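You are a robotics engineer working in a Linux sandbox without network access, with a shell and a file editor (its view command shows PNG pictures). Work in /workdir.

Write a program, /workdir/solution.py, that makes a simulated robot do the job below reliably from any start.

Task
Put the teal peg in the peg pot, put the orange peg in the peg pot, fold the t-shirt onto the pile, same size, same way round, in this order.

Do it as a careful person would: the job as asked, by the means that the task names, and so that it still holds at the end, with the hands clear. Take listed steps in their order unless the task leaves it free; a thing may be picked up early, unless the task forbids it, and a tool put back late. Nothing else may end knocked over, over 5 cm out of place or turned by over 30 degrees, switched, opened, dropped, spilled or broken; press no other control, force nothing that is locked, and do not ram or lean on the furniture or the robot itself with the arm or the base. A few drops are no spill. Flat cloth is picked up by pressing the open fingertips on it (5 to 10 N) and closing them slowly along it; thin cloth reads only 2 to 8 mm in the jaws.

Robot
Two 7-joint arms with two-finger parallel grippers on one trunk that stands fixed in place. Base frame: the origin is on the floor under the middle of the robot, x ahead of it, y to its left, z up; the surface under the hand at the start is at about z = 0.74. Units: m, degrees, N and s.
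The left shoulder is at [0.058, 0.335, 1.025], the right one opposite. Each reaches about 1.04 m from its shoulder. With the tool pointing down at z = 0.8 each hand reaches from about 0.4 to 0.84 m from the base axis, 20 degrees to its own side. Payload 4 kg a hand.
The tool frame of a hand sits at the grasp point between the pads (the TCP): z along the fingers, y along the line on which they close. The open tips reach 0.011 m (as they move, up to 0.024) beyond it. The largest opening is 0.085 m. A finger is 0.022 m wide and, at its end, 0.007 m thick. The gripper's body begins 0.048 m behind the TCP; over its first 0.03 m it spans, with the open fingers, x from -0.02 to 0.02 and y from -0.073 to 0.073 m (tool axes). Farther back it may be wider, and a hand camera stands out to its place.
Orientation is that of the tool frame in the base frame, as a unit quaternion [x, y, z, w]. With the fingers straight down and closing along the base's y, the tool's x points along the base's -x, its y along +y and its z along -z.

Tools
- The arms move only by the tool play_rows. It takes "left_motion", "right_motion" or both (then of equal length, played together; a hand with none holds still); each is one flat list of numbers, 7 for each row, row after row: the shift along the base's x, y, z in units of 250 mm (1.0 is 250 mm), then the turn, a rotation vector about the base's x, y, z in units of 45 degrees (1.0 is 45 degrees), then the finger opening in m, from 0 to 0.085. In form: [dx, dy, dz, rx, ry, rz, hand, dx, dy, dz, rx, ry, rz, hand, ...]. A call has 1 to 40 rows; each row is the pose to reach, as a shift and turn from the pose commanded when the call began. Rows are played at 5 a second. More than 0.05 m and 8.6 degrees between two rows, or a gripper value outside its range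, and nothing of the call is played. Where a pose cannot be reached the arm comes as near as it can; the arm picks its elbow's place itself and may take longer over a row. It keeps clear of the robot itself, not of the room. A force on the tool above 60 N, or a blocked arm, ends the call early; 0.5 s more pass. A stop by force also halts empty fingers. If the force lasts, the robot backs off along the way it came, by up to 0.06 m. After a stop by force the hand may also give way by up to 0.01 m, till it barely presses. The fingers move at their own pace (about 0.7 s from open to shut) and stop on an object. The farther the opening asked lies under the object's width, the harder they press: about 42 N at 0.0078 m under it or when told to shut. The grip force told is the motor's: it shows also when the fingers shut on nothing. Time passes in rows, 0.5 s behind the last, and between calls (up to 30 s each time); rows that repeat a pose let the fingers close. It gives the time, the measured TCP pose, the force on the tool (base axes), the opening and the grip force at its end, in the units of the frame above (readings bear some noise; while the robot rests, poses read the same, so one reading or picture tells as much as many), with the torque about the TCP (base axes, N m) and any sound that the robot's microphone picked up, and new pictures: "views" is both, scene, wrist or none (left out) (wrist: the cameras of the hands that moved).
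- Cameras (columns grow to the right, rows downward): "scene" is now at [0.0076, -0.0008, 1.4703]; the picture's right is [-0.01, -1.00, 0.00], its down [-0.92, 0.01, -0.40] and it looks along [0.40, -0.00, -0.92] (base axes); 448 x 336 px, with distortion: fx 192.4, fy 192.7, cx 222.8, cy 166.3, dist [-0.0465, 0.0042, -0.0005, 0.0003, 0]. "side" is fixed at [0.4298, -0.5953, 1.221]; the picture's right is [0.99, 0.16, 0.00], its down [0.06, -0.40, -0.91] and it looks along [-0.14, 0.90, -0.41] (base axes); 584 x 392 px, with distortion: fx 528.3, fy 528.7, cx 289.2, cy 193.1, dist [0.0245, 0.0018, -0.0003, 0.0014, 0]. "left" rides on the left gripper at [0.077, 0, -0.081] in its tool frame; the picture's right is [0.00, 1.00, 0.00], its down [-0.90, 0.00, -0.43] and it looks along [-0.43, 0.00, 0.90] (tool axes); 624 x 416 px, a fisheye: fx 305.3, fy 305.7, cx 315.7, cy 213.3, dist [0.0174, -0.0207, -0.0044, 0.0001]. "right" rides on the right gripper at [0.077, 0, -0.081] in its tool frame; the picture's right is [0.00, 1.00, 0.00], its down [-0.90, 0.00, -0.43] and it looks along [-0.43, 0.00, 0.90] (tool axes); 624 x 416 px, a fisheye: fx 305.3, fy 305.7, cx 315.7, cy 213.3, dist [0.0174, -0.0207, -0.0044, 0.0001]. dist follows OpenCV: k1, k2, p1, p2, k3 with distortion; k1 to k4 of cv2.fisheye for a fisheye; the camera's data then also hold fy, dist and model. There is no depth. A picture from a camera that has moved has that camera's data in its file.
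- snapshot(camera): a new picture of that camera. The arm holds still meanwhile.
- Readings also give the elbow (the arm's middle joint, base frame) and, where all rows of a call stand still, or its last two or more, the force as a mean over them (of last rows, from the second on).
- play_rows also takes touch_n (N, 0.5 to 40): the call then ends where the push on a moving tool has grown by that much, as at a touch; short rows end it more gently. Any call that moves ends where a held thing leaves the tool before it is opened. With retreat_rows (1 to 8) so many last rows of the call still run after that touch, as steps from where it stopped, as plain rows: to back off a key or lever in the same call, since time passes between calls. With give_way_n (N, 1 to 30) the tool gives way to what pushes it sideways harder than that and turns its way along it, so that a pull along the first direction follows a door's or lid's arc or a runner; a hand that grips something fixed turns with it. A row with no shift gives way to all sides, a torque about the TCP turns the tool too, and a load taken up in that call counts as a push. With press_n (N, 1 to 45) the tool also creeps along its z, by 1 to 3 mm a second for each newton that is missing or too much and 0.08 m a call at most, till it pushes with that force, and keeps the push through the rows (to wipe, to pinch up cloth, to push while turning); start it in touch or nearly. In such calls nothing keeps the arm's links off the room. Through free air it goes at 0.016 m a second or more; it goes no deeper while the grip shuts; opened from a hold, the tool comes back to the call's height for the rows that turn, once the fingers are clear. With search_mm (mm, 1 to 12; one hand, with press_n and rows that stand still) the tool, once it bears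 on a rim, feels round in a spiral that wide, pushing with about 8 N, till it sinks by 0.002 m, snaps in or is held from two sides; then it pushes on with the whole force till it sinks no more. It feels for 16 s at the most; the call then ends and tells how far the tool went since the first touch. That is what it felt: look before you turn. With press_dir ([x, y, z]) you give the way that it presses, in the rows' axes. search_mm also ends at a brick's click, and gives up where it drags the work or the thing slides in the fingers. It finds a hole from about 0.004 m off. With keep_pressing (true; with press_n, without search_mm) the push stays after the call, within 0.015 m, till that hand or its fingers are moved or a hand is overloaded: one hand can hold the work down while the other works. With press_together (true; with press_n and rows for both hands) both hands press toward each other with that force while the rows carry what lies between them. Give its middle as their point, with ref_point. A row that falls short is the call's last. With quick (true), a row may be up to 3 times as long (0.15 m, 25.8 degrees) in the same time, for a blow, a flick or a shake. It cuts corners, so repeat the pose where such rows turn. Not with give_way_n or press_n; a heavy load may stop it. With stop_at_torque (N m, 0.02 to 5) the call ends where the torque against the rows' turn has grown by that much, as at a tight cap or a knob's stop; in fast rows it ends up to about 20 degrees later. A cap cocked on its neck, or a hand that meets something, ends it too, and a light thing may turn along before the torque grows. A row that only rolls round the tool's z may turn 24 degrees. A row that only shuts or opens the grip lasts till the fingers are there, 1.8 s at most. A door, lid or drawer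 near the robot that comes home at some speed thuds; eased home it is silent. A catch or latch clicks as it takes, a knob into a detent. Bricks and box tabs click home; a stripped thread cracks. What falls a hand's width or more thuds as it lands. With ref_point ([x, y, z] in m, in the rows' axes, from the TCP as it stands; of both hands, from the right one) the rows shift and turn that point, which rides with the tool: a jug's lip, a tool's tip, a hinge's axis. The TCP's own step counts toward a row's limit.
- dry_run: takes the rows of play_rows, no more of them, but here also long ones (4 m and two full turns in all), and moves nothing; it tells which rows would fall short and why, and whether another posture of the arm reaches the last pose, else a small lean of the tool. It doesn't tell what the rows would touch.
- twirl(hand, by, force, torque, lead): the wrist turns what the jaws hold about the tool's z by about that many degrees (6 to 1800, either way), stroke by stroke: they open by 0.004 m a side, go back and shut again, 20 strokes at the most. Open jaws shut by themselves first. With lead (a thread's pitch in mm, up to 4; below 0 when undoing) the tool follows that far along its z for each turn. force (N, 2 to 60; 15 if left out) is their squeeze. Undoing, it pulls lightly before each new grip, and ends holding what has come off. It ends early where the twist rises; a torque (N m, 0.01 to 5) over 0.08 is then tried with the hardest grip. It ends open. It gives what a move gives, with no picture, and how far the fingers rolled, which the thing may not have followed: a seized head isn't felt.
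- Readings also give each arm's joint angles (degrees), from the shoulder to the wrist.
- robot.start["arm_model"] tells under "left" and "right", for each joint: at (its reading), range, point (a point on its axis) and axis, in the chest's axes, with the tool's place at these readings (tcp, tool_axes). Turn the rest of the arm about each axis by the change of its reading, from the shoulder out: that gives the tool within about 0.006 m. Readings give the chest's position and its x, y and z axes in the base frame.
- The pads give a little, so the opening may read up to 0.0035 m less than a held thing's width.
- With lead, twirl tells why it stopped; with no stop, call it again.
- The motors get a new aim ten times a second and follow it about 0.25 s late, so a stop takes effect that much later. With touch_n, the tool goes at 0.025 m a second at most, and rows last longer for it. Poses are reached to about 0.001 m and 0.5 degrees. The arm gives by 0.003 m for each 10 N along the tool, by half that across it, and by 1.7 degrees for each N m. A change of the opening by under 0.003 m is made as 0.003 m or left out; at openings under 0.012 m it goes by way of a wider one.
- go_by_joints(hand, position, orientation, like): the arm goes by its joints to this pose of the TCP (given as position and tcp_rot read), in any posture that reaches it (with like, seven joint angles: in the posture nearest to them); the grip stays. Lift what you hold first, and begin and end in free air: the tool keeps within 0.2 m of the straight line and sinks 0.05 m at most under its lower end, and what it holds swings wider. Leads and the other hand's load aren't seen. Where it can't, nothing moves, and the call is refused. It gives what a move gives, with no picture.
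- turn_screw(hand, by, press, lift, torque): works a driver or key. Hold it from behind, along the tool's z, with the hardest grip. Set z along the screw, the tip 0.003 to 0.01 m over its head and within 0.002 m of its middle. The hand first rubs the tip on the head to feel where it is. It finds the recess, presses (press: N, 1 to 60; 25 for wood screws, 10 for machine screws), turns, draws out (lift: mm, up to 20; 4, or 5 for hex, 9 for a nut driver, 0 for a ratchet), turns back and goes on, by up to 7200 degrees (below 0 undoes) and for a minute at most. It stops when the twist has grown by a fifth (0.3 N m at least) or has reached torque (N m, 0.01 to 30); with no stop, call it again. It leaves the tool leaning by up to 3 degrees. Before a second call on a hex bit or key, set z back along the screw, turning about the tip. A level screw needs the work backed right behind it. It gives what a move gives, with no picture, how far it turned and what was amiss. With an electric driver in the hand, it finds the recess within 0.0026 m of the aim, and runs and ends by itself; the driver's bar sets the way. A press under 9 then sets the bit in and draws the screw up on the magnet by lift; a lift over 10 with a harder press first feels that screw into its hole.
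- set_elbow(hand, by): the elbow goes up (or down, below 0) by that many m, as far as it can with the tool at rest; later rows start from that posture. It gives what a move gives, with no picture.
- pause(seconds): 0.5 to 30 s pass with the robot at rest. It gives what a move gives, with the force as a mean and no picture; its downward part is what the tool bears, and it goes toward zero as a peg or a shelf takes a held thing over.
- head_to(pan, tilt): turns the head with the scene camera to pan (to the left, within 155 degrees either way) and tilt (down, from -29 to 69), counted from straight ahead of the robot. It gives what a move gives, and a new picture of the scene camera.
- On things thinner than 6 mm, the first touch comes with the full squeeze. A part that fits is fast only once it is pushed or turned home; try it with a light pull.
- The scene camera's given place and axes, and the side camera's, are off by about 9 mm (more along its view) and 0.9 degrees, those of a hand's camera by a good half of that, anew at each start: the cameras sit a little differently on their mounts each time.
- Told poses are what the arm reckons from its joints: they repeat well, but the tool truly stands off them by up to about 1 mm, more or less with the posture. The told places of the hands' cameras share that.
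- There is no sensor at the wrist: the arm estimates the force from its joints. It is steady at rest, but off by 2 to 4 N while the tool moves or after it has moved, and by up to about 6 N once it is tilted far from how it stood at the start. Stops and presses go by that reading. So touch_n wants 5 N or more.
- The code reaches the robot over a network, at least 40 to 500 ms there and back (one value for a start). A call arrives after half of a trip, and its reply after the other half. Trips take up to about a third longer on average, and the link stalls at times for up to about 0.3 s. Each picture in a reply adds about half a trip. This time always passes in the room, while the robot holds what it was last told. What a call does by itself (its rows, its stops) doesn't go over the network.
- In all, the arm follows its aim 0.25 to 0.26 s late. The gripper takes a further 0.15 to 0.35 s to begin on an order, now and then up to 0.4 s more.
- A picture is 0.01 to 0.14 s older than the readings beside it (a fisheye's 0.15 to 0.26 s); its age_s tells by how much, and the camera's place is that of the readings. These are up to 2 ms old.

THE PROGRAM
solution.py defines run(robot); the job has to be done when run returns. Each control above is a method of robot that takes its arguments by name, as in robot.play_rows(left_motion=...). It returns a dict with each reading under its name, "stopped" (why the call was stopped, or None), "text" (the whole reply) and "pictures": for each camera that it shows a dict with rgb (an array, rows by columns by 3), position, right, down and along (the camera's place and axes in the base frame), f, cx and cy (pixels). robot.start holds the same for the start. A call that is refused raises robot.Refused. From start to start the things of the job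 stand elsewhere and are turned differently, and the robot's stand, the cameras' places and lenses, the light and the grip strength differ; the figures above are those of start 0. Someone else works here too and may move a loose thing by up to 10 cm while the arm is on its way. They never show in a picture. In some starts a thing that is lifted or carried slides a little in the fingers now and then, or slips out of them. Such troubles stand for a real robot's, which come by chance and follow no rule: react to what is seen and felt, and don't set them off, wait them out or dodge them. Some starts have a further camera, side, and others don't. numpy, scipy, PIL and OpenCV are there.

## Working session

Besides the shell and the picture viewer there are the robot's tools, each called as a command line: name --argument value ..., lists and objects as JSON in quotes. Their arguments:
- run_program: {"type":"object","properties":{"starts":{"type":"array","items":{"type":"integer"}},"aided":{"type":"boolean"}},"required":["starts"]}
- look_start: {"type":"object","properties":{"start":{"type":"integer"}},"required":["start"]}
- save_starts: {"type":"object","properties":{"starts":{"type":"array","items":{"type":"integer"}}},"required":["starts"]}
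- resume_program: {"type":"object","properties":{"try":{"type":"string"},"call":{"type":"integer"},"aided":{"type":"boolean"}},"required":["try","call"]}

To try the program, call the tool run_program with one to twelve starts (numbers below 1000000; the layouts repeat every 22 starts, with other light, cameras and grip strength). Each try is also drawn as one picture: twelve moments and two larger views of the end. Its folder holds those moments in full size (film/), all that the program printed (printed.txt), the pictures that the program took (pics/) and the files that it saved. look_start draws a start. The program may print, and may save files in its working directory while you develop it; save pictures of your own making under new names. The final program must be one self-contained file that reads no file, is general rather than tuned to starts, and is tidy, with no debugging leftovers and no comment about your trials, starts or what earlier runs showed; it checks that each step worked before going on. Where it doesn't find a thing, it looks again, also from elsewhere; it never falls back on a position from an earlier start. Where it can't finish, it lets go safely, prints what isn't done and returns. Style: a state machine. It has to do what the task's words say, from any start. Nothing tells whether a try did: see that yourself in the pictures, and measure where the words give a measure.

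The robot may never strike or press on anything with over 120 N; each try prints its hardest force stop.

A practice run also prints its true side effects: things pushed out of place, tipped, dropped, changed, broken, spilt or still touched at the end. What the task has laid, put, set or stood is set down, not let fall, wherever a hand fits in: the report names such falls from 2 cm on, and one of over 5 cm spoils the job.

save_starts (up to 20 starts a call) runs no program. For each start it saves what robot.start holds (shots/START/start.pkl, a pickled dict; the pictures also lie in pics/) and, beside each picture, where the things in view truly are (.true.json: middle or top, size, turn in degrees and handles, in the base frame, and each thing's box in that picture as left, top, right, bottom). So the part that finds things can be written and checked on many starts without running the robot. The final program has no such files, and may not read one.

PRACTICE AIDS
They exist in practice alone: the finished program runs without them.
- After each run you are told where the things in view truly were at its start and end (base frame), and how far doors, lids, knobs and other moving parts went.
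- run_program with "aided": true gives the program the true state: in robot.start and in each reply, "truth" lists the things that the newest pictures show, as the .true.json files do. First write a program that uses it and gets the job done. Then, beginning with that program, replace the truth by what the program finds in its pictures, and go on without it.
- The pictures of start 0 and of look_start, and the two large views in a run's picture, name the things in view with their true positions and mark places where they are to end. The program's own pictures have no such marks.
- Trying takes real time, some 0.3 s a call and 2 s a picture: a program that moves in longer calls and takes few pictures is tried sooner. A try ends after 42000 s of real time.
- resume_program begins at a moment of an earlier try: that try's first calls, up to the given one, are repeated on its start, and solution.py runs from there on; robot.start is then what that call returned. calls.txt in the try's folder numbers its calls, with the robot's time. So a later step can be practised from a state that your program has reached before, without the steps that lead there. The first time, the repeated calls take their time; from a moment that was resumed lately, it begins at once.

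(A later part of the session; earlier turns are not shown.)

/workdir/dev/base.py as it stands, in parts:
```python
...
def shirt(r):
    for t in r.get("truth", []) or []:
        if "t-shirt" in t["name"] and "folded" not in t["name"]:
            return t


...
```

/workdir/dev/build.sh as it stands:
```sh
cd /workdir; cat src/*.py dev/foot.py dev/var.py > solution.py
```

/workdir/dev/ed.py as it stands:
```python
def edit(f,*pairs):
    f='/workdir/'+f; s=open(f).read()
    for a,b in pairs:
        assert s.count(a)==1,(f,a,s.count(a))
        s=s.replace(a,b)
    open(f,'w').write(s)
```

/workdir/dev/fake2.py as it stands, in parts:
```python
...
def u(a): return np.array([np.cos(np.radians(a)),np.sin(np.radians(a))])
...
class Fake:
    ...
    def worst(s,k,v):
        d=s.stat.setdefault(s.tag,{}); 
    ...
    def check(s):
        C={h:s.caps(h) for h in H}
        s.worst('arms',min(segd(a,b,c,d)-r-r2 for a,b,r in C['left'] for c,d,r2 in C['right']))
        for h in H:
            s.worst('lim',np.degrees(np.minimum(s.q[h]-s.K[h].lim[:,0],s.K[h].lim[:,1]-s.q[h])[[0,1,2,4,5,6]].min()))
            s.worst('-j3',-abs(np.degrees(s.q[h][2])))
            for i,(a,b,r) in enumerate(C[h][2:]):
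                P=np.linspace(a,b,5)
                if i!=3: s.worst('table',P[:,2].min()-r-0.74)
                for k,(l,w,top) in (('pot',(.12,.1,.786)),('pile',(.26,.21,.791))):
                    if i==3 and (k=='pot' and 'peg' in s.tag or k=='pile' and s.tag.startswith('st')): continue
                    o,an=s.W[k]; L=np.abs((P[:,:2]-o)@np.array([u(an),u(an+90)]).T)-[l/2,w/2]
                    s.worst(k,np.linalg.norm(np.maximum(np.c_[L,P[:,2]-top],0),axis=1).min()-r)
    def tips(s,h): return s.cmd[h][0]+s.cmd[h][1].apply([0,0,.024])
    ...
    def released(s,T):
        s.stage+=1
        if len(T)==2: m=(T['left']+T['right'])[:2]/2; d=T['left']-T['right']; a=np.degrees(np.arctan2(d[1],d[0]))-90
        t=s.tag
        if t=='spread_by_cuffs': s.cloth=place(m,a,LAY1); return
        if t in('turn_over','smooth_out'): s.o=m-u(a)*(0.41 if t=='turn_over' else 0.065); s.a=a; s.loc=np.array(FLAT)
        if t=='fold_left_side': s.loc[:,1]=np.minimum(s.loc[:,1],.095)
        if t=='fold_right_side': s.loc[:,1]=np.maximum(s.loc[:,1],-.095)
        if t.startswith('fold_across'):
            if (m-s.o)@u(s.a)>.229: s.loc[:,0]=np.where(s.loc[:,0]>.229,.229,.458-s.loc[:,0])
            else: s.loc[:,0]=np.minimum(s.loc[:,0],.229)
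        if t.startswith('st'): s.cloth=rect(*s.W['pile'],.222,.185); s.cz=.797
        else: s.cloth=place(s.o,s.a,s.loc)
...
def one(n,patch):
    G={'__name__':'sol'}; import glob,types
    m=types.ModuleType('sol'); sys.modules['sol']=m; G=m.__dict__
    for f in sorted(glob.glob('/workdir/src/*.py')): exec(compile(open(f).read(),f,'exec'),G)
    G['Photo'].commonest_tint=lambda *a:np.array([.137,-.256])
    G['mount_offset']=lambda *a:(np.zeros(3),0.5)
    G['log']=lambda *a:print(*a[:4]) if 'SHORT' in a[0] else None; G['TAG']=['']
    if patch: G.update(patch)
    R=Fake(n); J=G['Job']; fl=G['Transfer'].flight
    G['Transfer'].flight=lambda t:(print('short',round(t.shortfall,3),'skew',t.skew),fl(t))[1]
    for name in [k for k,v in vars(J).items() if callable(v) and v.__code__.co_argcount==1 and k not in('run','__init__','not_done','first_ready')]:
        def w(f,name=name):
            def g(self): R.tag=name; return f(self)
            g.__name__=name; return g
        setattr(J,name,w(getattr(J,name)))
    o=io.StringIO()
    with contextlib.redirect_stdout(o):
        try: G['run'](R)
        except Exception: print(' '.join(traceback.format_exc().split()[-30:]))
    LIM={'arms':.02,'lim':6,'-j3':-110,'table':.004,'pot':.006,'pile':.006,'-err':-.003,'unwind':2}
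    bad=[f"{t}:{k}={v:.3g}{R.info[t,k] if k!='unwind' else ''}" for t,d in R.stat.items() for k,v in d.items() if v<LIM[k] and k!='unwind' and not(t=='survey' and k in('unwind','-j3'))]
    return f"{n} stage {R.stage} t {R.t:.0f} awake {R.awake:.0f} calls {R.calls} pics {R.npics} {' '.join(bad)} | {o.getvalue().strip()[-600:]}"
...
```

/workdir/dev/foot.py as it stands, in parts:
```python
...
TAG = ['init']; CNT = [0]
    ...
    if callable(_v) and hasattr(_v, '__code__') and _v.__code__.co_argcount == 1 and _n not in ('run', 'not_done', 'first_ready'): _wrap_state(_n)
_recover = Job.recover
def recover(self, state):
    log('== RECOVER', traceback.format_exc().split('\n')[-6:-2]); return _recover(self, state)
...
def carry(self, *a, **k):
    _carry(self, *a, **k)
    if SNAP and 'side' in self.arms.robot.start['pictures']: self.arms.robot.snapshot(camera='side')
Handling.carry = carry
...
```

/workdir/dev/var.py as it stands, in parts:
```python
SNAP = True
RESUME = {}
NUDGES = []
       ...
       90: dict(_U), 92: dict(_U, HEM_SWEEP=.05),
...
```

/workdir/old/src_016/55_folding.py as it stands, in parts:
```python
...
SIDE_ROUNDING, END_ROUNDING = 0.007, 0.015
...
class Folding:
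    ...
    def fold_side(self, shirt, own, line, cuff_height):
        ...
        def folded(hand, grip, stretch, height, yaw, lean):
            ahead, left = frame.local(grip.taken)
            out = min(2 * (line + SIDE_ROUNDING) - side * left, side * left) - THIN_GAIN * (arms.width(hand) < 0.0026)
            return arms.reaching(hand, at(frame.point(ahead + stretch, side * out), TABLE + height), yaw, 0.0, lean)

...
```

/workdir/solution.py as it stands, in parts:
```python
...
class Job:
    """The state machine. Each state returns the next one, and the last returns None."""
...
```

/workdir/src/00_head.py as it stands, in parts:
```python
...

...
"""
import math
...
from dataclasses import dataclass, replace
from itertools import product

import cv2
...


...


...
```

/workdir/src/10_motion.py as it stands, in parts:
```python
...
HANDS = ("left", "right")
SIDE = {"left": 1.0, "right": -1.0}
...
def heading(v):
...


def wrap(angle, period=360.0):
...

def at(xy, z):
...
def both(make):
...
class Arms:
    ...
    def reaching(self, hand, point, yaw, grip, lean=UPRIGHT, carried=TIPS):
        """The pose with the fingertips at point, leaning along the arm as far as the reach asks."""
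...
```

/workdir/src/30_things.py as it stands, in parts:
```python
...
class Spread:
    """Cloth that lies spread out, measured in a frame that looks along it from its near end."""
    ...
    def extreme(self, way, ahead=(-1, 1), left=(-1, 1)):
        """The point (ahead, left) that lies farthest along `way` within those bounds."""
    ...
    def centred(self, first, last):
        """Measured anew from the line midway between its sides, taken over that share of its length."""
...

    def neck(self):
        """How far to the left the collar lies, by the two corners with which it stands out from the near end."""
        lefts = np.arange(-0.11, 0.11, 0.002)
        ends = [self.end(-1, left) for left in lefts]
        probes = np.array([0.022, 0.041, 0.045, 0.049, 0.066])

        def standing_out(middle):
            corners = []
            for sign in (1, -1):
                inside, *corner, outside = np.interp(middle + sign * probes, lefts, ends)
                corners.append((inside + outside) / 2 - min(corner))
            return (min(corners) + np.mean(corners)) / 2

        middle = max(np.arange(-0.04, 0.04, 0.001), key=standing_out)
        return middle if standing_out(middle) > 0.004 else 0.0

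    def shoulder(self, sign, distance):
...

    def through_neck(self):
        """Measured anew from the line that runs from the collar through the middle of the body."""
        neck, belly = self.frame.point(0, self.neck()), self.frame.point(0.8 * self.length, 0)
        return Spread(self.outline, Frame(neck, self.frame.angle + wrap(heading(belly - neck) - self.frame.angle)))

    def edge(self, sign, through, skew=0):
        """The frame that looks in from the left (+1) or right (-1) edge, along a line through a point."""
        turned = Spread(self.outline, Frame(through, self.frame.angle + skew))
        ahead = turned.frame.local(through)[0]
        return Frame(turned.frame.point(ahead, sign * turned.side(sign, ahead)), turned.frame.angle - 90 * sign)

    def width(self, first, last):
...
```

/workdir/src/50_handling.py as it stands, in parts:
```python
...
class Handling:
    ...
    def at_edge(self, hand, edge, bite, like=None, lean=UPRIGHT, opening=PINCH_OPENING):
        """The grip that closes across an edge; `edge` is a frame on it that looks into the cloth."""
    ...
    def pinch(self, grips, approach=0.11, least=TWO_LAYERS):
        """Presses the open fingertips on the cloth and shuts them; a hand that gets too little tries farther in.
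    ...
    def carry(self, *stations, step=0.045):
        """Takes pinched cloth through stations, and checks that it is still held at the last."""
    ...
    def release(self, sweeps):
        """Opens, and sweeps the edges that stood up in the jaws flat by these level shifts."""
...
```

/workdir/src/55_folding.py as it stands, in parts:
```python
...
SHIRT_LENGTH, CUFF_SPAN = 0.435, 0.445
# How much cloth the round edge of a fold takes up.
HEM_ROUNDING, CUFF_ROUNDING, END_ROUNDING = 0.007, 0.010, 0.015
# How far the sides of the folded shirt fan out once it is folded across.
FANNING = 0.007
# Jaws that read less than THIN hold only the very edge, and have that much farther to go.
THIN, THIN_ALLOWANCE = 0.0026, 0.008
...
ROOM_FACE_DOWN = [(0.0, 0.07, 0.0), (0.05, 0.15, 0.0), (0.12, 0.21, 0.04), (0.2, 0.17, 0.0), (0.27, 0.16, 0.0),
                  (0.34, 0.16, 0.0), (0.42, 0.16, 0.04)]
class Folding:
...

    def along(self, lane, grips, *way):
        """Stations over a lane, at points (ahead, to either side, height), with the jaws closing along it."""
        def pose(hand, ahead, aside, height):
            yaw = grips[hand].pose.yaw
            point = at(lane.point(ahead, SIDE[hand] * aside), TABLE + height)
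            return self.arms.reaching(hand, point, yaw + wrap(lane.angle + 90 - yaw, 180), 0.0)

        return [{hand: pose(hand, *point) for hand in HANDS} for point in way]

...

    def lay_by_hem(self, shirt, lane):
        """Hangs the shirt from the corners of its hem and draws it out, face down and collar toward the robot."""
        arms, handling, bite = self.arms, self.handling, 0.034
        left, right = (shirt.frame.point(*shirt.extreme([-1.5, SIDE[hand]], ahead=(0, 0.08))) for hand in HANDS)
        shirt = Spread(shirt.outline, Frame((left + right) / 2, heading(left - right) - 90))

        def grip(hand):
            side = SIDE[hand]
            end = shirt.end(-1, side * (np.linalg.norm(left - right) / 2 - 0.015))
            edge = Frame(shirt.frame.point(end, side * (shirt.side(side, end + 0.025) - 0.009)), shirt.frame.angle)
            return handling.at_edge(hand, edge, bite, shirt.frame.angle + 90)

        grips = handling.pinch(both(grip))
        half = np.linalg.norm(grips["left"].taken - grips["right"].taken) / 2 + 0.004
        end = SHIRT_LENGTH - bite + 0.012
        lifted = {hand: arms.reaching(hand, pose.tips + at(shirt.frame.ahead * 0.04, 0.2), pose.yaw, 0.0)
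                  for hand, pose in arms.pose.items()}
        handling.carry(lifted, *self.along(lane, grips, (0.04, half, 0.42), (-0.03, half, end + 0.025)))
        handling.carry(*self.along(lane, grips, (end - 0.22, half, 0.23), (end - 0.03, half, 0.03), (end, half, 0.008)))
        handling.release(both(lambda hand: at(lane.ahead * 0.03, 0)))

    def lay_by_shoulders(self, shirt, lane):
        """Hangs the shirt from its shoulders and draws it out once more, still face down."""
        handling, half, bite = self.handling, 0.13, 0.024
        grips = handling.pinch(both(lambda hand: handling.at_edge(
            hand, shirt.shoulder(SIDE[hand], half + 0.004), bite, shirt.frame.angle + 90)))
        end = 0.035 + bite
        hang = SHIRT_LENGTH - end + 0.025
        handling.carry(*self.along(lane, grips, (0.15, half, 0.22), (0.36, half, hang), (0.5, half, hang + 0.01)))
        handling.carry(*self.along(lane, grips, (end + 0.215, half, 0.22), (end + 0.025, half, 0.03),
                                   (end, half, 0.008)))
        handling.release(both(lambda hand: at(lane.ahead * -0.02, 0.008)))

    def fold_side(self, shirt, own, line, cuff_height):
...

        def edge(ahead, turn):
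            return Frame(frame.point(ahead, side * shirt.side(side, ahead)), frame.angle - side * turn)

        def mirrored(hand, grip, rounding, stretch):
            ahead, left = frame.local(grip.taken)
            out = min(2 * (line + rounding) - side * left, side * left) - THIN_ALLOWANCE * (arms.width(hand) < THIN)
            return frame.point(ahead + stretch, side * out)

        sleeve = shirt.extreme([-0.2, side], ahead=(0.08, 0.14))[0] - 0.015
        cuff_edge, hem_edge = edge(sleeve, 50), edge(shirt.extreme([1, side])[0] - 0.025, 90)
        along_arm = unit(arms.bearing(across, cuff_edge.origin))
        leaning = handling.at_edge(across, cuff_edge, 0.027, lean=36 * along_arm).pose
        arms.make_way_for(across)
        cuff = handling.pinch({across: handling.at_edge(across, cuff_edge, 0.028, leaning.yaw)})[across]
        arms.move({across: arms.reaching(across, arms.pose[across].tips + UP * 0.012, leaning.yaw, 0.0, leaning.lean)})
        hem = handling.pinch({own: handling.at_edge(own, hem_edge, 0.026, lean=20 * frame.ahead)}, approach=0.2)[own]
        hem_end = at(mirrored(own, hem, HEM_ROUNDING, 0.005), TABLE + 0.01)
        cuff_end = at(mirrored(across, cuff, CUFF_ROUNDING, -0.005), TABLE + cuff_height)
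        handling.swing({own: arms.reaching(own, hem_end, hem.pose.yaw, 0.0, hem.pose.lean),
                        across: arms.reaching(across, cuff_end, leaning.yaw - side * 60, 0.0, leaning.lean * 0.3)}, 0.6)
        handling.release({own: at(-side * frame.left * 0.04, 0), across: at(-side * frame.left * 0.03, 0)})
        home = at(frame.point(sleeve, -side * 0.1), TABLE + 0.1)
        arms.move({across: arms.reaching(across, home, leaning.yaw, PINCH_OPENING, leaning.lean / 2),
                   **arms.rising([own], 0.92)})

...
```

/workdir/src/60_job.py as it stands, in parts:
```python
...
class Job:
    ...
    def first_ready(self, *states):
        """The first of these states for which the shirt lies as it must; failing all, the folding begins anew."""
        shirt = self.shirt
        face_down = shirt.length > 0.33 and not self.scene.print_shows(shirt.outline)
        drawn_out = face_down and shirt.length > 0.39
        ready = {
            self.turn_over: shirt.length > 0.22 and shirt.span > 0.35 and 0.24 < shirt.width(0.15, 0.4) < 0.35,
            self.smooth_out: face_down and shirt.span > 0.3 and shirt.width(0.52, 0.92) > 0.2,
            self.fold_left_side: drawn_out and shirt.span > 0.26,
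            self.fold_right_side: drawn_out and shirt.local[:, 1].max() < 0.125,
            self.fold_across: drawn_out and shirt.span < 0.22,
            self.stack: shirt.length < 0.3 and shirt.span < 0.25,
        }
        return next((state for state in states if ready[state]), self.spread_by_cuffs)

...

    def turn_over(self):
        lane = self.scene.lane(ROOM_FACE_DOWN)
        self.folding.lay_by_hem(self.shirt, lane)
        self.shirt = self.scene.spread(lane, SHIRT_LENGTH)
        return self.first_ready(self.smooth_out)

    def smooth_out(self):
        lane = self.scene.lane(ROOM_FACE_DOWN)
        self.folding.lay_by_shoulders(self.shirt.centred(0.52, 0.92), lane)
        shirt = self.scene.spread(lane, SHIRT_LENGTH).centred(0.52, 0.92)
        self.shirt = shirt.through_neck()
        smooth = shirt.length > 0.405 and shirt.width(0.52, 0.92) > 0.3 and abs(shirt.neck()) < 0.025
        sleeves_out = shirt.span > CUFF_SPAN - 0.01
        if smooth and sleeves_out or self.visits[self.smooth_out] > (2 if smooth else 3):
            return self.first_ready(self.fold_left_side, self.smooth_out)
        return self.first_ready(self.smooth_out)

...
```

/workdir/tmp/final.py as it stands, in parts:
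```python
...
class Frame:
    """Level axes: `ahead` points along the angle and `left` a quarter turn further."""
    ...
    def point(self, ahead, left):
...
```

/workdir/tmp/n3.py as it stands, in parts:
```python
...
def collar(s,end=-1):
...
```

```bash
cd /workdir; cat dev/ed.py; python - <<'E'
import sys; sys.path.insert(0,'dev')
from ed import edit
edit('src/30_things.py',
('''    def neck(self):
        """How far to the left the collar lies, by the two corners with which it stands out from the near end."""''',
'''    def collar(self):
        """How far to the left the collar lies, or None if its two corners don't stand out from the near end."""'''),
('''        return middle if standing_out(middle) > 0.004 else 0.0
''','''        return middle if standing_out(middle) > 0.0053 else None

    def neck(self):
        return self.collar() or 0.0

    def shoulders_out(self):
        """Whether both shoulders slope away from the neck no more than they are cut to."""
        return all(self.end(-1, self.neck() + left) < 0.08 for left in (0.115, -0.115))
'''),
('''    def through_neck(self):''','''    def from_far_end(self):
        return Spread(self.outline, Frame(self.frame.origin, self.frame.angle + 180))

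    def through_neck(self):'''))
edit('src/55_folding.py',
('HEM_ROUNDING, CUFF_ROUNDING, END_ROUNDING = 0.007, 0.010, 0.015','SIDE_ROUNDING, END_ROUNDING = 0.005, 0.015'),
('FANNING = 0.007','FANNING = 0.006'),
('''        """Hangs the shirt from the corners of its hem and draws it out, face down and collar toward the robot."""''',
'''        """Hangs the shirt, measured from its hem, by the hem's corners and draws it out, collar toward the robot."""'''),
('''            side = SIDE[hand]
            end = shirt.end(-1, side''','''            side = SIDE[hand] * np.sign(shirt.frame.ahead @ lane.ahead)
            end = shirt.end(-1, side'''),
('return handling.at_edge(hand, edge, bite, shirt.frame.angle + 90)\n\n        grips = handling.pinch(both(grip))\n        half','return handling.at_edge(hand, edge, bite, lane.angle + 90)\n\n        grips = handling.pinch(both(grip))\n        half'),
('def mirrored(hand, grip, rounding, stretch):','def mirrored(hand, grip, stretch):'),
('''            out = min(2 * (line + rounding) - side * left, side * left) - THIN_ALLOWANCE * (arms.width(hand) < THIN)
            return frame.point(ahead + stretch, side * out)''','''            out = min(2 * (line + SIDE_ROUNDING) - side * left, side * left)
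            return frame.point(ahead + stretch, side * (out - THIN_ALLOWANCE * (arms.width(hand) < THIN)))'''),
('mirrored(own, hem, HEM_ROUNDING, 0.005)','mirrored(own, hem, 0.005)'),
('mirrored(across, cuff, CUFF_ROUNDING, -0.005)','mirrored(across, cuff, -0.005)'))
edit('src/60_job.py',
('''        """The first of these states for which the shirt lies as it must; failing all, the folding begins anew."""''',
'''        """The first of these states for which the shirt lies as it must; failing all, it is hung up anew."""'''),
('''            self.smooth_out: face_down and shirt.span > 0.3 and shirt.width(0.52, 0.92) > 0.2,
''','''            self.free_shoulders: face_down and shirt.width(0.7, 0.92) > 0.26,
            self.smooth_out: face_down and shirt.width(0.52, 0.92) > 0.2 and shirt.centred(0.52, 0.92).shoulders_out(),
'''),
('for state in states if ready[state])','for state in (*states, self.free_shoulders) if ready[state])'),
('''    def turn_over(self):
        lane = self.scene.lane(ROOM_FACE_DOWN)
        self.folding.lay_by_hem(self.shirt, lane)
''','''    def turn_over(self):
        return self.hang_by_hem(self.shirt)

    def free_shoulders(self):
        """Hung up by the hem once more, a shoulder or the collar that lies tucked under falls free."""
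        return self.hang_by_hem(self.shirt.from_far_end())

    def hang_by_hem(self, shirt):
        lane = self.scene.lane(ROOM_FACE_DOWN)
        self.folding.lay_by_hem(shirt, lane)
'''),
('''        smooth = shirt.length > 0.405''','''        if shirt.collar() is None and self.visits[self.free_shoulders] < 3:
            return self.first_ready(self.free_shoulders)
        smooth = shirt.length > 0.405'''))
edit('dev/fake2.py',("if t in('turn_over','smooth_out'): s.o=m-u(a)*(0.41 if t=='turn_over' else 0.065)","if t in('turn_over','smooth_out','free_shoulders'): s.o=m-u(a)*(0.41 if t!='smooth_out' else 0.065)"),
("    if patch: G.update(patch)\n","    if patch: G.update(patch)\n    if G.get('FORCE'):\n        so=G['Job'].smooth_out; G['Job'].smooth_out=lambda j:(lambda r:j.free_shoulders if not j.visits[j.free_shoulders] else r)(so(j))\n"))
E
cat src/*.py | awk 'length>120' ; python dev/fake2.py "range(22)" "dict(FORCE=1)" | cut -c1-330
```

```text
def edit(f,*pairs):
    f='/workdir/'+f; s=open(f).read()
    for a,b in pairs:
        assert s.count(a)==1,(f,a,s.count(a))
        s=s.replace(a,b)
    open(f,'w').write(s)
0 stage 9 t 307 awake 104 calls 111 pics 28  | short 0.0 skew 20
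1 stage 9 t 304 awake 104 calls 110 pics 28  | short 0.0 skew 20
2 stage 9 t 308 awake 104 calls 111 pics 28  | short 0.0 skew 20
3 stage 9 t 316 awake 104 calls 112 pics 28  | short 0.0 skew 20
4 stage 9 t 308 awake 104 calls 110 pics 28  | short 0.0 skew 20
5 stage 9 t 303 awake 103 calls 109 pics 28 put_teal_peg:pot=0.00461(c14 [0.55 0.27 0.77] [ 0.35 -0.52  1.06]) | short 0.0 skew 20
6 stage 9 t 309 awake 104 calls 112 pics 28 put_orange_peg:lim=5.1(c20 [  39   32  -12  139   45   25 -170] [-33   6   0  98   0  76   1]) | short 0.0 skew 20
7 stage 9 t 308 awake 104 calls 111 pics 28  | short 0.0 skew 20
8 stage 9 t 309 awake 104 calls 111 pics 28  | short 0.0 skew 20
9 stage 9 t 315 awake 104 calls 111 pics 28 free_shoulders:pot=-0.00819(c54 [ 0.8  -0.01  0.76] [ 0.79 -0.31  0.76]) | short 0.0 skew 20
10 stage 9 t 312 awake 106 calls 110 pics 28 free_shoulders:pot=-0.00236(c54 [0.78 0.05 0.76] [ 0.78 -0.25  0.76]) | short 0.0 skew 20
11 stage 10 t 321 awake 110 calls 114 pics 28  | short 0.04 skew 30
12 stage 10 t 326 awake 113 calls 112 pics 28  | short 0.072 skew 30
13 stage 9 t 311 awake 105 calls 110 pics 28  | short 0.0 skew 20
14 stage 0 t 61 awake 0 calls 29 pics 9  | Giving up: the right hand can't reach [0.82 0.35 0.74]
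Not done: the t-shirt isn't folded neatly on the pile
15 stage 10 t 322 awake 110 calls 114 pics 28  | short 0.02 skew 20
16 stage 9 t 307 awake 103 calls 109 pics 28  | short 0.0 skew 20
17 stage 9 t 315 awake 104 calls 110 pics 28 free_shoulders:pot=0.00161(c54 [0.79 0.01 0.76] [ 0.79 -0.28  0.76]) | short 0.0 skew 20
18 stage 9 t 313 awake 105 calls 111 pics 28  | short 0.0 skew 20
19 stage 9 t 308 awake 105 calls 111 pics 28  | short 0.0 skew 20
20 stage 9 t 313 awake 105 calls 110 pics 28 free_shoulders:pot=-0.00578(c54 [0.8  0.07 0.76] [ 0.8  -0.23  0.76]) | short 0.0 skew 30
21 stage 9 t 318 awake 105 calls 110 pics 28  | short 0.0 skew 20
```

```bash
cd /workdir; python - <<'E'
import sys; sys.path.insert(0,'dev')
from ed import edit
edit('dev/fake2.py',("s.worst(k,np.linalg.norm(np.maximum(np.c_[L,P[:,2]-top],0),axis=1).min()-r)","v=np.linalg.norm(np.maximum(np.c_[L,P[:,2]-top],0),axis=1).min()-r; s.worst(k,v)\n                    if v<.003 and os.environ.get('W'): sys.stderr.write(f'{s.tag} {h} cap{i} {k} {v:.3f} tcp {s.cmd[h][0].round(3)} z {s.cmd[h][1].apply([0,0,1]).round(2)} x {s.cmd[h][1].apply([1,0,0]).round(2)}\\n')"))
E
W=1 python dev/fake2.py "[9,20]" "dict(FORCE=1)" 2>&1 | cut -c1-200 | uniq | head -20
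```

```text
free_shoulders left cap2 pot -0.000 tcp [0.803 0.068 0.769] z [ 0.13 -0.73 -0.67] x [ 0.11 -0.66  0.74]
free_shoulders left cap1 pot 0.002 tcp [0.803 0.068 0.763] z [ 0.13 -0.73 -0.67] x [ 0.11 -0.66  0.74]
free_shoulders left cap2 pot -0.005 tcp [0.803 0.068 0.763] z [ 0.13 -0.73 -0.67] x [ 0.11 -0.66  0.74]
free_shoulders left cap1 pot 0.001 tcp [0.803 0.068 0.761] z [ 0.13 -0.73 -0.67] x [ 0.11 -0.66  0.74]
free_shoulders left cap2 pot -0.006 tcp [0.803 0.068 0.761] z [ 0.13 -0.73 -0.67] x [ 0.11 -0.66  0.74]
free_shoulders left cap1 pot 0.001 tcp [0.803 0.068 0.761] z [ 0.13 -0.73 -0.67] x [ 0.11 -0.66  0.74]
free_shoulders left cap1 pot -0.002 tcp [ 0.795 -0.008  0.769] z [ 0.12 -0.71 -0.69] x [ 0.12 -0.69  0.72]
free_shoulders left cap1 pot -0.007 tcp [ 0.795 -0.008  0.763] z [ 0.12 -0.71 -0.69] x [ 0.12 -0.69  0.72]
free_shoulders left cap1 pot -0.008 tcp [ 0.795 -0.008  0.762] z [ 0.12 -0.71 -0.69] x [ 0.12 -0.69  0.72]
9 stage 9 t 315 awake 104 calls 111 pics 28 free_shoulders:pot=-0.00819(c54 [ 0.8  -0.01  0.76] [ 0.79 -0.31  0.76]) | short 0.0 skew 20
20 stage 9 t 313 awake 105 calls 110 pics 28 free_shoulders:pot=-0.00578(c54 [0.8  0.07 0.76] [ 0.8  -0.23  0.76]) | short 0.0 skew 30
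```

```bash
cd /workdir; python - <<'E'
import sys; sys.path.insert(0,'dev')
from ed import edit
s=open('src/55_folding.py').read()
a=s.index('    def lay_by_hem('); b=s.index('    def lay_by_shoulders(')
s=s[:a]+'''    def near_corners(self, shirt):
        """The grips on the corners of a hem that lies toward the robot; the jaws close across the hem."""
        left, right = (shirt.frame.point(*shirt.extreme([-1.5, SIDE[hand]], ahead=(0, 0.08))) for hand in HANDS)
        shirt = Spread(shirt.outline, Frame((left + right) / 2, heading(left - right) - 90))

        def grip(hand):
            side = SIDE[hand]
            end = shirt.end(-1, side * (np.linalg.norm(left - right) / 2 - 0.015))
            edge = Frame(shirt.frame.point(end, side * (shirt.side(side, end + 0.025) - 0.009)), shirt.frame.angle)
            return self.handling.at_edge(hand, edge, 0.034, shirt.frame.angle + 90)

        return both(grip)

    def far_corner(self, shirt, hand):
        """The grip on that hand's corner of a hem that lies away from the robot; the jaws close across the side."""
        edge = shirt.flank(SIDE[hand], shirt.extreme([1, SIDE[hand]])[0] - 0.025, 90)
        return self.handling.at_edge(hand, edge, 0.026, lean=20 * shirt.frame.ahead)

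    def lay_by_hem(self, shirt, lane, hem_is_near):
        """Hangs the shirt from the corners of its hem and draws it out, face down and collar toward the robot."""
        arms, handling = self.arms, self.handling
        grips = handling.pinch(self.near_corners(shirt) if hem_is_near else both(partial(self.far_corner, shirt)))
        half = np.linalg.norm(grips["left"].taken - grips["right"].taken) / 2 + 0.004
        end, turn = SHIRT_LENGTH - 0.022, 0 if hem_is_near else 90
        lift = at(shirt.frame.ahead * (0.04 if hem_is_near else -0.1), 0.2)
        lifted = {hand: arms.reaching(hand, pose.tips + lift, pose.yaw, 0.0) for hand, pose in arms.pose.items()}
        handling.carry(lifted, *self.along(lane, grips, (0.04, half, 0.42), (-0.03, half, end + 0.025), turn=turn))
        handling.carry(*self.along(lane, grips, (end - 0.22, half, 0.23), (end - 0.03, half, 0.03),
                                   (end, half, 0.008), turn=turn))
        handling.release(both(lambda hand: at(lane.ahead * 0.03, 0)))

'''+s[b:]
open('src/55_folding.py','w').write(s)
edit('src/55_folding.py',
('''    def along(self, lane, grips, *way):
        """Stations over a lane, at points (ahead, to either side, height), with the jaws closing along it."""''',
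'''    def along(self, lane, grips, *way, turn=0):
        """Stations over a lane, at points (ahead, to either side, height); the jaws close at `turn` to it."""'''),
('yaw + wrap(lane.angle + 90 - yaw, 180), 0.0)','yaw + wrap(lane.angle + turn + 90 - yaw, 180), 0.0)'),
('''        def edge(ahead, turn):
            return Frame(frame.point(ahead, side * shirt.side(side, ahead)), frame.angle - side * turn)

''',''),
('cuff_edge, hem_edge = edge(sleeve, 50), edge(shirt.extreme([1, side])[0] - 0.025, 90)','cuff_edge = shirt.flank(side, sleeve, 50)'),
('handling.pinch({own: handling.at_edge(own, hem_edge, 0.026, lean=20 * frame.ahead)}, approach=0.2)[own]','handling.pinch({own: self.far_corner(shirt, own)}, approach=0.2)[own]'))
edit('src/00_head.py',('from itertools import product','from functools import partial\nfrom itertools import product'))
edit('src/30_things.py',('''    def from_far_end(self):
        return Spread(self.outline, Frame(self.frame.origin, self.frame.angle + 180))

''',''),
('''    def edge(self, sign, through, skew=0):''','''    def flank(self, sign, ahead, turn):
        """The frame on the left (+1) or right (-1) edge, that far from the near end and turned that far inward."""
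        return Frame(self.frame.point(ahead, sign * self.side(sign, ahead)), self.frame.angle - sign * turn)

    def edge(self, sign, through, skew=0):'''))
edit('src/60_job.py',('return self.hang_by_hem(self.shirt)','return self.hang_by_hem(hem_is_near=True)'),
('return self.hang_by_hem(self.shirt.from_far_end())','return self.hang_by_hem(hem_is_near=False)'),
('def hang_by_hem(self, shirt):','def hang_by_hem(self, hem_is_near):'),
('self.folding.lay_by_hem(shirt, lane)','self.folding.lay_by_hem(self.shirt, lane, hem_is_near)'))
E
cat src/*.py | awk 'length>120' ; python dev/fake2.py "range(22)" "dict(FORCE=1)" | cut -c1-230 | grep -v "pics 28  |"
```

```text
3 stage 9 t 310 awake 104 calls 112 pics 28 fold_left_side:-err=-0.157(c78 [ 0.52 -0.1   1.02] [ 0.53 -0.34  1.02]) fold_left_side:lim=0(c78 [  42   49   -6   37    5   94 -137] [  34   68  123  112  123 -109 -175]) fold_left_side
5 stage 9 t 299 awake 103 calls 109 pics 28 put_teal_peg:pot=0.00461(c14 [0.55 0.27 0.77] [ 0.35 -0.52  1.06]) | short 0.0 skew 20
6 stage 9 t 305 awake 104 calls 112 pics 28 put_orange_peg:lim=5.1(c20 [  39   32  -12  139   45   25 -170] [-33   6   0  98   0  76   1]) | short 0.0 skew 20
14 stage 0 t 61 awake 0 calls 29 pics 9  | Giving up: the right hand can't reach [0.82 0.35 0.74]
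Not done: the t-shirt isn't folded neatly on the pile
```

```bash
cd /workdir; grep -n "def far_corner\|def near_corners\|def lay_by_hem\|def free_shoulders\|def collar\|def flank" src/*.py; cmp solution.py <(cat old/src_017/*.py) && echo "solution.py = 017 build"; V=1 python dev/fake2.py "[3]" "dict(FORCE=1)" 2>&1 | sed -n '44,80p' | cut -c1-170 | tr -s ' '
```

```text
src/30_things.py:139:    def collar(self):
src/30_things.py:174:    def flank(self, sign, ahead, turn):
src/55_folding.py:58:    def near_corners(self, shirt):
src/55_folding.py:71:    def far_corner(self, shirt, hand):
src/55_folding.py:76:    def lay_by_hem(self, shirt, lane, hem_is_near):
src/60_job.py:102:    def free_shoulders(self):
solution.py = 017 build
turn_over [ 0.74 -0.06 0.82] [ 18 75 -56 33 57 70 42] | [ 0.76 -0.36 0.82] [ -2 68 2 31 -2 81 -84]
turn_over [ 0.52 -0.1 1.02] [ 34 53 -36 35 28 98 -146] | [ 0.53 -0.34 1.02] [ -1 24 1 81 0 75 -85]
smooth_out [ 0.36 -0.1 0.79] [ 23 66 -67 88 63 71 -3] | [ 0.37 -0.35 0.79] [ -6 28 -1 131 1 21 -73]
smooth_out [ 0.36 -0.1 0.76] [ 23 68 -65 88 66 68 -5] | [ 0.37 -0.35 0.76] [ -5 33 -1 133 1 14 -74]
smooth_out [ 0.36 -0.1 0.76] [ 23 69 -65 88 66 68 -5] | [ 0.37 -0.35 0.76] [ -5 34 -1 133 1 14 -74]
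smooth_out [ 0.79 -0.07 1.17] [ 15 56 -72 31 70 66 40] | [ 0.8 -0.34 1.17] [ 0 42 3 31 -2 76 -86]
smooth_out [ 0.36 -0.1 0.77] [ 23 68 -66 88 65 69 -13] | [ 0.38 -0.36 0.77] [ -5 32 1 131 -2 17 -80]
smooth_out [ 0.34 -0.1 0.83] [ 23 62 -70 88 60 73 -14] | [ 0.36 -0.36 0.83] [ -5 21 1 131 -1 28 -80]
smooth_out [ 0.52 -0.1 1.02] [ 33 53 -37 35 29 98 -146] | [ 0.53 -0.34 1.02] [ -1 24 1 81 -1 75 -85]
free_shoulders [ 0.7 -0.07 0.8 ] [ 25 69 -39 47 57 63 -64] | [ 0.71 -0.36 0.8 ] [-12 50 -15 83 20 28 -8]
free_shoulders [ 0.7 -0.07 0.77] [ 25 72 -38 48 58 60 -65] | [ 0.71 -0.36 0.77] [-11 53 -14 84 20 25 -9]
free_shoulders [ 0.7 -0.07 0.76] [ 25 72 -38 48 58 60 -65] | [ 0.71 -0.36 0.76] [-11 53 -14 84 20 25 -9]
free_shoulders [ 0.27 -0.1 1.2 ] [ 34 27 -59 55 27 101 -84] | [ 0.28 -0.37 1.2 ] [-34 -16 -15 90 -5 99 21]
free_shoulders [ 0.71 -0.08 0.77] [ 23 77 -46 32 48 69 -48] | [ 0.73 -0.35 0.77] [ -8 66 -20 48 20 68 -5]
free_shoulders [ 0.74 -0.07 0.82] [ 20 73 -46 34 49 65 -48] | [ 0.76 -0.34 0.82] [ -6 69 -20 31 19 81 -2]
free_shoulders [ 0.52 -0.1 1.02] [ 33 53 -38 35 30 98 -146] | [ 0.53 -0.34 1.02] [ -6 24 -6 81 3 75 -88]
smooth_out [ 0.36 -0.1 0.79] [ 23 67 -69 87 65 72 -4] | [ 0.37 -0.36 0.79] [ -9 28 -6 131 7 21 -79]
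smooth_out [ 0.36 -0.1 0.76] [ 23 69 -67 88 67 69 -5] | [ 0.37 -0.36 0.76] [ -8 33 -4 132 8 14 -80]
smooth_out [ 0.36 -0.1 0.76] [ 23 70 -67 88 67 69 -5] | [ 0.37 -0.36 0.76] [ -8 34 -4 132 9 14 -80]
smooth_out [ 0.79 -0.07 1.17] [ 15 56 -73 31 72 67 40] | [ 0.8 -0.34 1.17] [ -2 42 -5 31 4 76 -88]
smooth_out [ 0.36 -0.1 0.77] [ 22 69 -68 88 66 70 -14] | [ 0.38 -0.36 0.77] [ -8 32 -4 130 7 17 -88]
smooth_out [ 0.34 -0.1 0.83] [ 23 63 -71 88 62 75 -15] | [ 0.36 -0.36 0.83] [-11 21 -6 131 5 28 -86]
smooth_out [ 0.52 -0.1 1.02] [ 33 53 -39 35 31 98 -147] | [ 0.53 -0.34 1.02] [ -8 24 -9 81 4 75 -89]
fold_left_side [0.35 0.52 1.06] [-33 6 1 98 0 76 1] | [ 0.53 -0.34 1.02] [ -8 24 -9 81 4 75 -89]
fold_left_side [0.35 0.52 1.06] [-33 6 1 98 0 76 1] | [ 0.53 -0.34 1.02] [ -8 24 -9 81 4 75 -89]
fold_left_side [0.35 0.52 1.06] [-33 6 1 98 0 76 1] | [ 0.42 -0.03 0.79] [ 19 46 -34 100 35 45 -27]
fold_left_side [0.35 0.52 1.06] [-33 6 1 98 0 76 1] | [ 0.42 -0.03 0.76] [ 20 49 -32 101 37 41 -29]
fold_left_side [0.35 0.52 1.06] [-33 6 1 98 0 76 1] | [ 0.42 -0.03 0.76] [ 20 49 -32 101 37 41 -29]
fold_left_side [0.35 0.52 1.06] [-33 6 1 98 0 76 1] | [ 0.41 -0.03 0.77] [ 63 44 34 137 38 -37 -40]
fold_left_side [ 0.7 -0.07 0.8 ] [ 33 65 -12 48 29 55 -54] | [ 0.41 -0.03 0.77] [ 63 44 34 137 38 -37 -40]
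fold_left_side [ 0.7 -0.07 0.77] [ 33 67 -12 49 30 52 -55] | [ 0.41 -0.03 0.77] [ 63 44 34 137 38 -37 -40]
fold_left_side [ 0.7 -0.07 0.76] [ 33 67 -12 49 30 52 -55] | [ 0.41 -0.03 0.77] [ 63 44 34 137 38 -37 -40]
fold_left_side [ 0.71 -0.16 0.77] [ 40 74 -11 33 30 56 -57] | [ 0.43 -0.24 0.77] [ 28 35 26 128 118 -23 -145]
fold_left_side [ 0.71 -0.2 0.82] [ 43 71 -10 32 31 54 -60] | [ 0.43 -0.27 0.83] [ 31 28 37 127 132 -32 -154]
fold_left_side [ 0.71 -0.2 0.92] [ 42 63 -10 36 31 55 -60] | [ 0.42 -0.33 0.86] [ 5 18 21 130 138 -31 -87]
fold_left_side [ 0.52 -0.1 1.02] [ 42 49 -6 37 5 94 -137] | [ 0.53 -0.34 1.02] [ 34 68 123 112 123 -109 -175]
fold_right_sid [ 0.52 -0.1 1.02] [ 42 49 -6 37 5 94 -137] | [ 0.35 -0.52 1.06] [-33 6 1 98 0 76 0]
```

```bash
cd /workdir; V=1 python dev/fake2.py "[3]" 2>&1 | sed -n '44,64p' | cut -c1-170 | tr -s ' '
```

```text
turn_over [ 0.74 -0.06 0.82] [ 18 75 -56 33 57 70 42] | [ 0.76 -0.36 0.82] [ -2 68 2 31 -2 81 -84]
turn_over [ 0.52 -0.1 1.02] [ 34 53 -36 35 28 98 -146] | [ 0.53 -0.34 1.02] [ -1 24 1 81 0 75 -85]
smooth_out [ 0.36 -0.1 0.79] [ 23 66 -67 88 63 71 -3] | [ 0.37 -0.35 0.79] [ -6 28 -1 131 1 21 -73]
smooth_out [ 0.36 -0.1 0.76] [ 23 68 -65 88 66 68 -5] | [ 0.37 -0.35 0.76] [ -5 33 -1 133 1 14 -74]
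smooth_out [ 0.36 -0.1 0.76] [ 23 69 -65 88 66 68 -5] | [ 0.37 -0.35 0.76] [ -5 34 -1 133 1 14 -74]
smooth_out [ 0.79 -0.07 1.17] [ 15 56 -72 31 70 66 40] | [ 0.8 -0.34 1.17] [ 0 42 3 31 -2 76 -86]
smooth_out [ 0.36 -0.1 0.77] [ 23 68 -66 88 65 69 -13] | [ 0.38 -0.36 0.77] [ -5 32 1 131 -2 17 -80]
smooth_out [ 0.34 -0.1 0.83] [ 23 62 -70 88 60 73 -14] | [ 0.36 -0.36 0.83] [ -5 21 1 131 -1 28 -80]
smooth_out [ 0.52 -0.1 1.02] [ 33 53 -37 35 29 98 -146] | [ 0.53 -0.34 1.02] [ -1 24 1 81 -1 75 -85]
fold_left_side [0.35 0.52 1.06] [-33 6 1 98 0 76 1] | [ 0.53 -0.34 1.02] [ -1 24 1 81 -1 75 -85]
fold_left_side [0.35 0.52 1.06] [-33 6 1 98 0 76 1] | [ 0.53 -0.34 1.02] [ -1 24 1 81 -1 75 -85]
fold_left_side [0.35 0.52 1.06] [-33 6 1 98 0 76 1] | [ 0.42 -0.03 0.79] [ 23 44 -27 100 27 43 -21]
fold_left_side [0.35 0.52 1.06] [-33 6 1 98 0 76 1] | [ 0.42 -0.03 0.76] [ 25 47 -25 101 29 39 -23]
fold_left_side [0.35 0.52 1.06] [-33 6 1 98 0 76 1] | [ 0.42 -0.03 0.76] [ 25 47 -25 101 29 38 -23]
fold_left_side [0.35 0.52 1.06] [-33 6 1 98 0 76 1] | [ 0.41 -0.03 0.77] [ 58 42 26 137 31 -34 -32]
fold_left_side [ 0.7 -0.07 0.8 ] [ 33 65 -12 48 29 55 -54] | [ 0.41 -0.03 0.77] [ 58 42 26 137 31 -34 -32]
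fold_left_side [ 0.7 -0.07 0.77] [ 33 67 -12 49 30 52 -55] | [ 0.41 -0.03 0.77] [ 58 42 26 137 31 -34 -32]
fold_left_side [ 0.7 -0.07 0.76] [ 33 67 -12 49 30 52 -55] | [ 0.41 -0.03 0.77] [ 58 42 26 137 31 -34 -32]
fold_left_side [ 0.71 -0.16 0.77] [ 40 74 -11 33 30 56 -57] | [ 0.43 -0.24 0.77] [-12 37 -28 127 47 16 -72]
fold_left_side [ 0.71 -0.2 0.82] [ 43 71 -10 32 31 54 -60] | [ 0.43 -0.27 0.83] [-28 33 -44 124 39 27 -60]
fold_left_side [ 0.71 -0.2 0.92] [ 42 63 -10 36 31 55 -60] | [ 0.42 -0.33 0.86] [-61 39 -72 128 51 35 -1]
```

```bash
cd /workdir; for d in runs/016_start91 runs/016_start88 runs/016_start84 runs/016_start94; do echo $d; grep "fold_left_side\|fold_right_side" $d/log.txt | grep "play_rows" | sed -E 's/\[\+[0-9]+\] //; s/F\[[^]]*\] w[0-9.e-]+ //g; s/play_rows n[0-9]+ t[0-9.]+//; s/\[(-?[0-9]+\.[0-9]+,? ?){3}\] //g; s/, / /g; s/fold_//; s/_side//g' | grep -v "pinch" | cut -c1-130; done; grep -h "out of reach\|fell short" runs/016*/log.txt | sort | uniq -c | head
```

```text
runs/016_start91
60 left rest<make_way_for   | l j[-32 5 1 98 0 76 1]
64 left fold<fold_left   | r j[57 43 19 138 17 -37 -22]
68 left carry<carry   | l j[41 75 -7 32 26 53 -54] | r j[-11 35 -20 129 29 10 -51]
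70 left release<fold   | l j[44 71 -6 35 29 47 -60] | r j[-27 29 -33 127 24 22 -42]
71 left fold<fold_left   | l j[44 65 -7 32 28 54 -57] | r j[-61 33 -64 130 40 26 11]
72 left look<spread   | l j[42 48 -2 38 2 91 -134] | r j[-21 29 -31 78 14 77 -98]
73 right rest<make_way_for   | r j[-92 22 -81 96 22 81 -24]
78 right fold<fold_right   | l j[66 76 -14 33 38 48 -48]
82 right carry<carry   | l j[50 56 -12 67 18 49 -88] | r j[5 52 -1 83 6 25 -10]
84 right release<fold   | l j[48 50 -13 72 17 51 -86] | r j[12 48 1 80 6 32 -14]
85 right fold<fold_right   | l j[37 41 -27 91 34 40 -41] | r j[11 41 0 74 5 45 -13]
86 right look<spread   | l j[42 49 -2 36 1 93 -134] | r j[11 26 21 79 -9 76 -78]
runs/016_start88
59 left rest<make_way_for   | l j[-62 8 -32 97 4 77 -3]
63 left fold<fold_left   | r j[77 50 23 106 32 -3 -62]
67 left carry<carry   | l j[22 66 -26 55 43 50 -51] | r j[31 36 -5 120 9 15 -67]
69 left release<fold   | l j[25 65 -27 48 40 58 -48] | r j[24 28 -9 121 8 22 -62]
70 left fold<fold_left   | l j[25 60 -30 39 39 70 -43] | r j[2 20 -30 130 28 17 -18]
71 left look<spread   | l j[18 35 -20 65 11 82 -123] | r j[13 26 -9 78 4 76 -116]
72 right rest<make_way_for   | r j[-83 13 -61 96 12 78 -12]
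77 right fold<fold_right   | l j[65 52 3 93 71 10 -88]
81 right carry<carry   | l j[29 44 -21 101 29 30 -84] | r j[19 56 -3 73 19 34 -38]
83 right release<fold   | l j[23 37 -25 103 25 35 -79] | r j[22 53 -3 68 18 42 -38]
84 right fold<fold_right   | l j[4 32 -42 116 43 28 -32] | r j[21 47 -5 62 16 54 -34]
85 right look<spread   | l j[20 36 -17 63 10 82 -122] | r j[25 27 11 77 -5 77 -108]
runs/016_start84
60 left rest<make_way_for   | l j[-35 6 -1 98 0 76 2]
64 left fold<fold_left   | r j[71 46 27 130 20 -30 -37]
68 left carry<carry   | l j[37 72 -7 34 22 59 -47] | r j[9 34 -12 129 19 8 -57]
70 left release<fold   | l j[40 70 -8 32 25 58 -51] | r j[-6 27 -25 128 21 19 -54]
71 left fold<fold_left   | l j[39 62 -8 35 24 60 -50] | r j[-41 25 -55 134 36 19 0]
72 left look<spread   | l j[37 42 -1 50 1 88 -128] | r j[-12 27 -28 80 13 76 -107]
73 right rest<make_way_for   | r j[-92 34 -95 96 33 88 -38]
78 right fold<fold_right   | l j[65 63 -5 64 43 28 -60]
82 right carry<carry   | l j[45 48 -9 86 15 36 -82] | r j[12 53 -1 80 10 28 -21]
84 right release<fold   | l j[42 41 -11 89 13 40 -79] | r j[18 50 0 75 10 36 -24]
85 right fold<fold_right   | l j[30 34 -26 104 33 32 -35] | r j[16 43 -2 69 10 48 -23]
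86 right look<spread   | l j[37 42 0 49 0 88 -128] | r j[17 25 17 80 -7 76 -90]
runs/016_start94
60 left rest<make_way_for   | l j[-26 5 8 98 -1 76 2]
64 left fold<fold_left   | r j[68 46 20 121 25 -24 -34]
68 left carry<carry   | l j[30 61 -5 62 25 45 -58] | r j[17 39 -14 115 16 18 -52]
70 left release<fold   | l j[32 60 -6 53 23 54 -56] | r j[7 32 -22 114 16 26 -48]
71 left fold<fold_left   | l j[32 55 -7 46 21 66 -52] | r j[-22 30 -47 122 31 23 5]
72 left look<spread   | l j[33 31 5 69 -3 80 -129] | r j[8 31 -17 71 9 79 -103]
73 right rest<make_way_for   | r j[-74 9 -46 97 6 76 -6]
78 right fold<fold_right   | l j[65 57 4 78 40 23 -68]
82 right carry<carry   | l j[45 44 -4 94 10 33 -87] | r j[20 58 -5 68 14 35 -23]
84 right release<fold   | l j[43 37 -5 97 9 37 -84] | r j[23 55 -5 65 14 42 -23]
85 right fold<fold_right   | l j[31 27 -18 114 28 26 -40] | r j[23 49 -6 58 12 54 -21]
86 right look<spread   | l j[34 32 6 68 -3 80 -128] | r j[23 31 11 71 -5 79 -92]
      1      ! left hand out of reach, approached as far as the arm can: row 2 (row 2: the arm would meet the other arm; short by 0.024 m and 0.0 degrees)
      1      ! left hand out of reach, approached as far as the arm can: row 3 (row 3: the arm would meet the other arm; short by 0.014 m and 0.0 degrees)
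```

```bash
cd /workdir; python - <<'E'
import sys; sys.path.insert(0,'dev')
from ed import edit
edit('dev/foot.py',("if SNAP and 'side' in","if (SNAP or TAG[0] == 'free_shoulders') and 'side' in"),
("_recover = Job.recover\n","""_smooth = Job.smooth_out
def smooth_out(self):
    r = _smooth(self)
    return self.free_shoulders if FORCE and not self.visits[self.free_shoulders] else r
Job.smooth_out = smooth_out
_recover = Job.recover
"""))
open('dev/var.py','w').write("SNAP = False\nRESUME = {}\nNUDGES = []\nFORCE = True\nVAR = {n: dict(FORCE=False) for n in (200, 204, 210)}\n")
E
cp solution.py old/solution_017.py; sh dev/build.sh; cat dev/fake3.py | head -20; python dev/fake3.py 9 2>&1 | tail -3 | cut -c1-200; cp -r src old/src_019
```

```text
# runs the built solution.py (with the harness) on the offline stand-in
import sys,os,types; sys.path.insert(0,'/workdir/dev')
from fake2 import *
for n in map(int,sys.argv[1:]):
    os.makedirs(f'/workdir/tmp/start{n}',exist_ok=True); os.chdir(f'/workdir/tmp/start{n}')
    m=types.ModuleType('sol'); sys.modules['sol']=m; G=m.__dict__; exec(compile(open('/workdir/solution.py').read(),'solution.py','exec'),G)
    G['Photo'].commonest_tint=lambda *a:np.array([.137,-.256]); G['mount_offset']=lambda *a:(np.zeros(3),0.5)
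    class F(Fake):
        tag=property(lambda s:'straighten' if G['TAG'][0]=='nudge' else G['TAG'][0],lambda s,v:None)
        def snapshot(s,camera): return s.reply([])
    G['run'](F(n%22)); print(n,[l.strip()[:70] for l in open('log.txt') if l.startswith('==') or 'SH' in l or 'STACKED' in l or 'Error' in l][-8:])
    os.system('rm -f r*.pkl')
9 ['== fold_left_side', '== fold_right_side', '== fold_across', '== stack', 'SHORT 0.0 20 left', '== straighten', 'STACKED True', '== finish']
```

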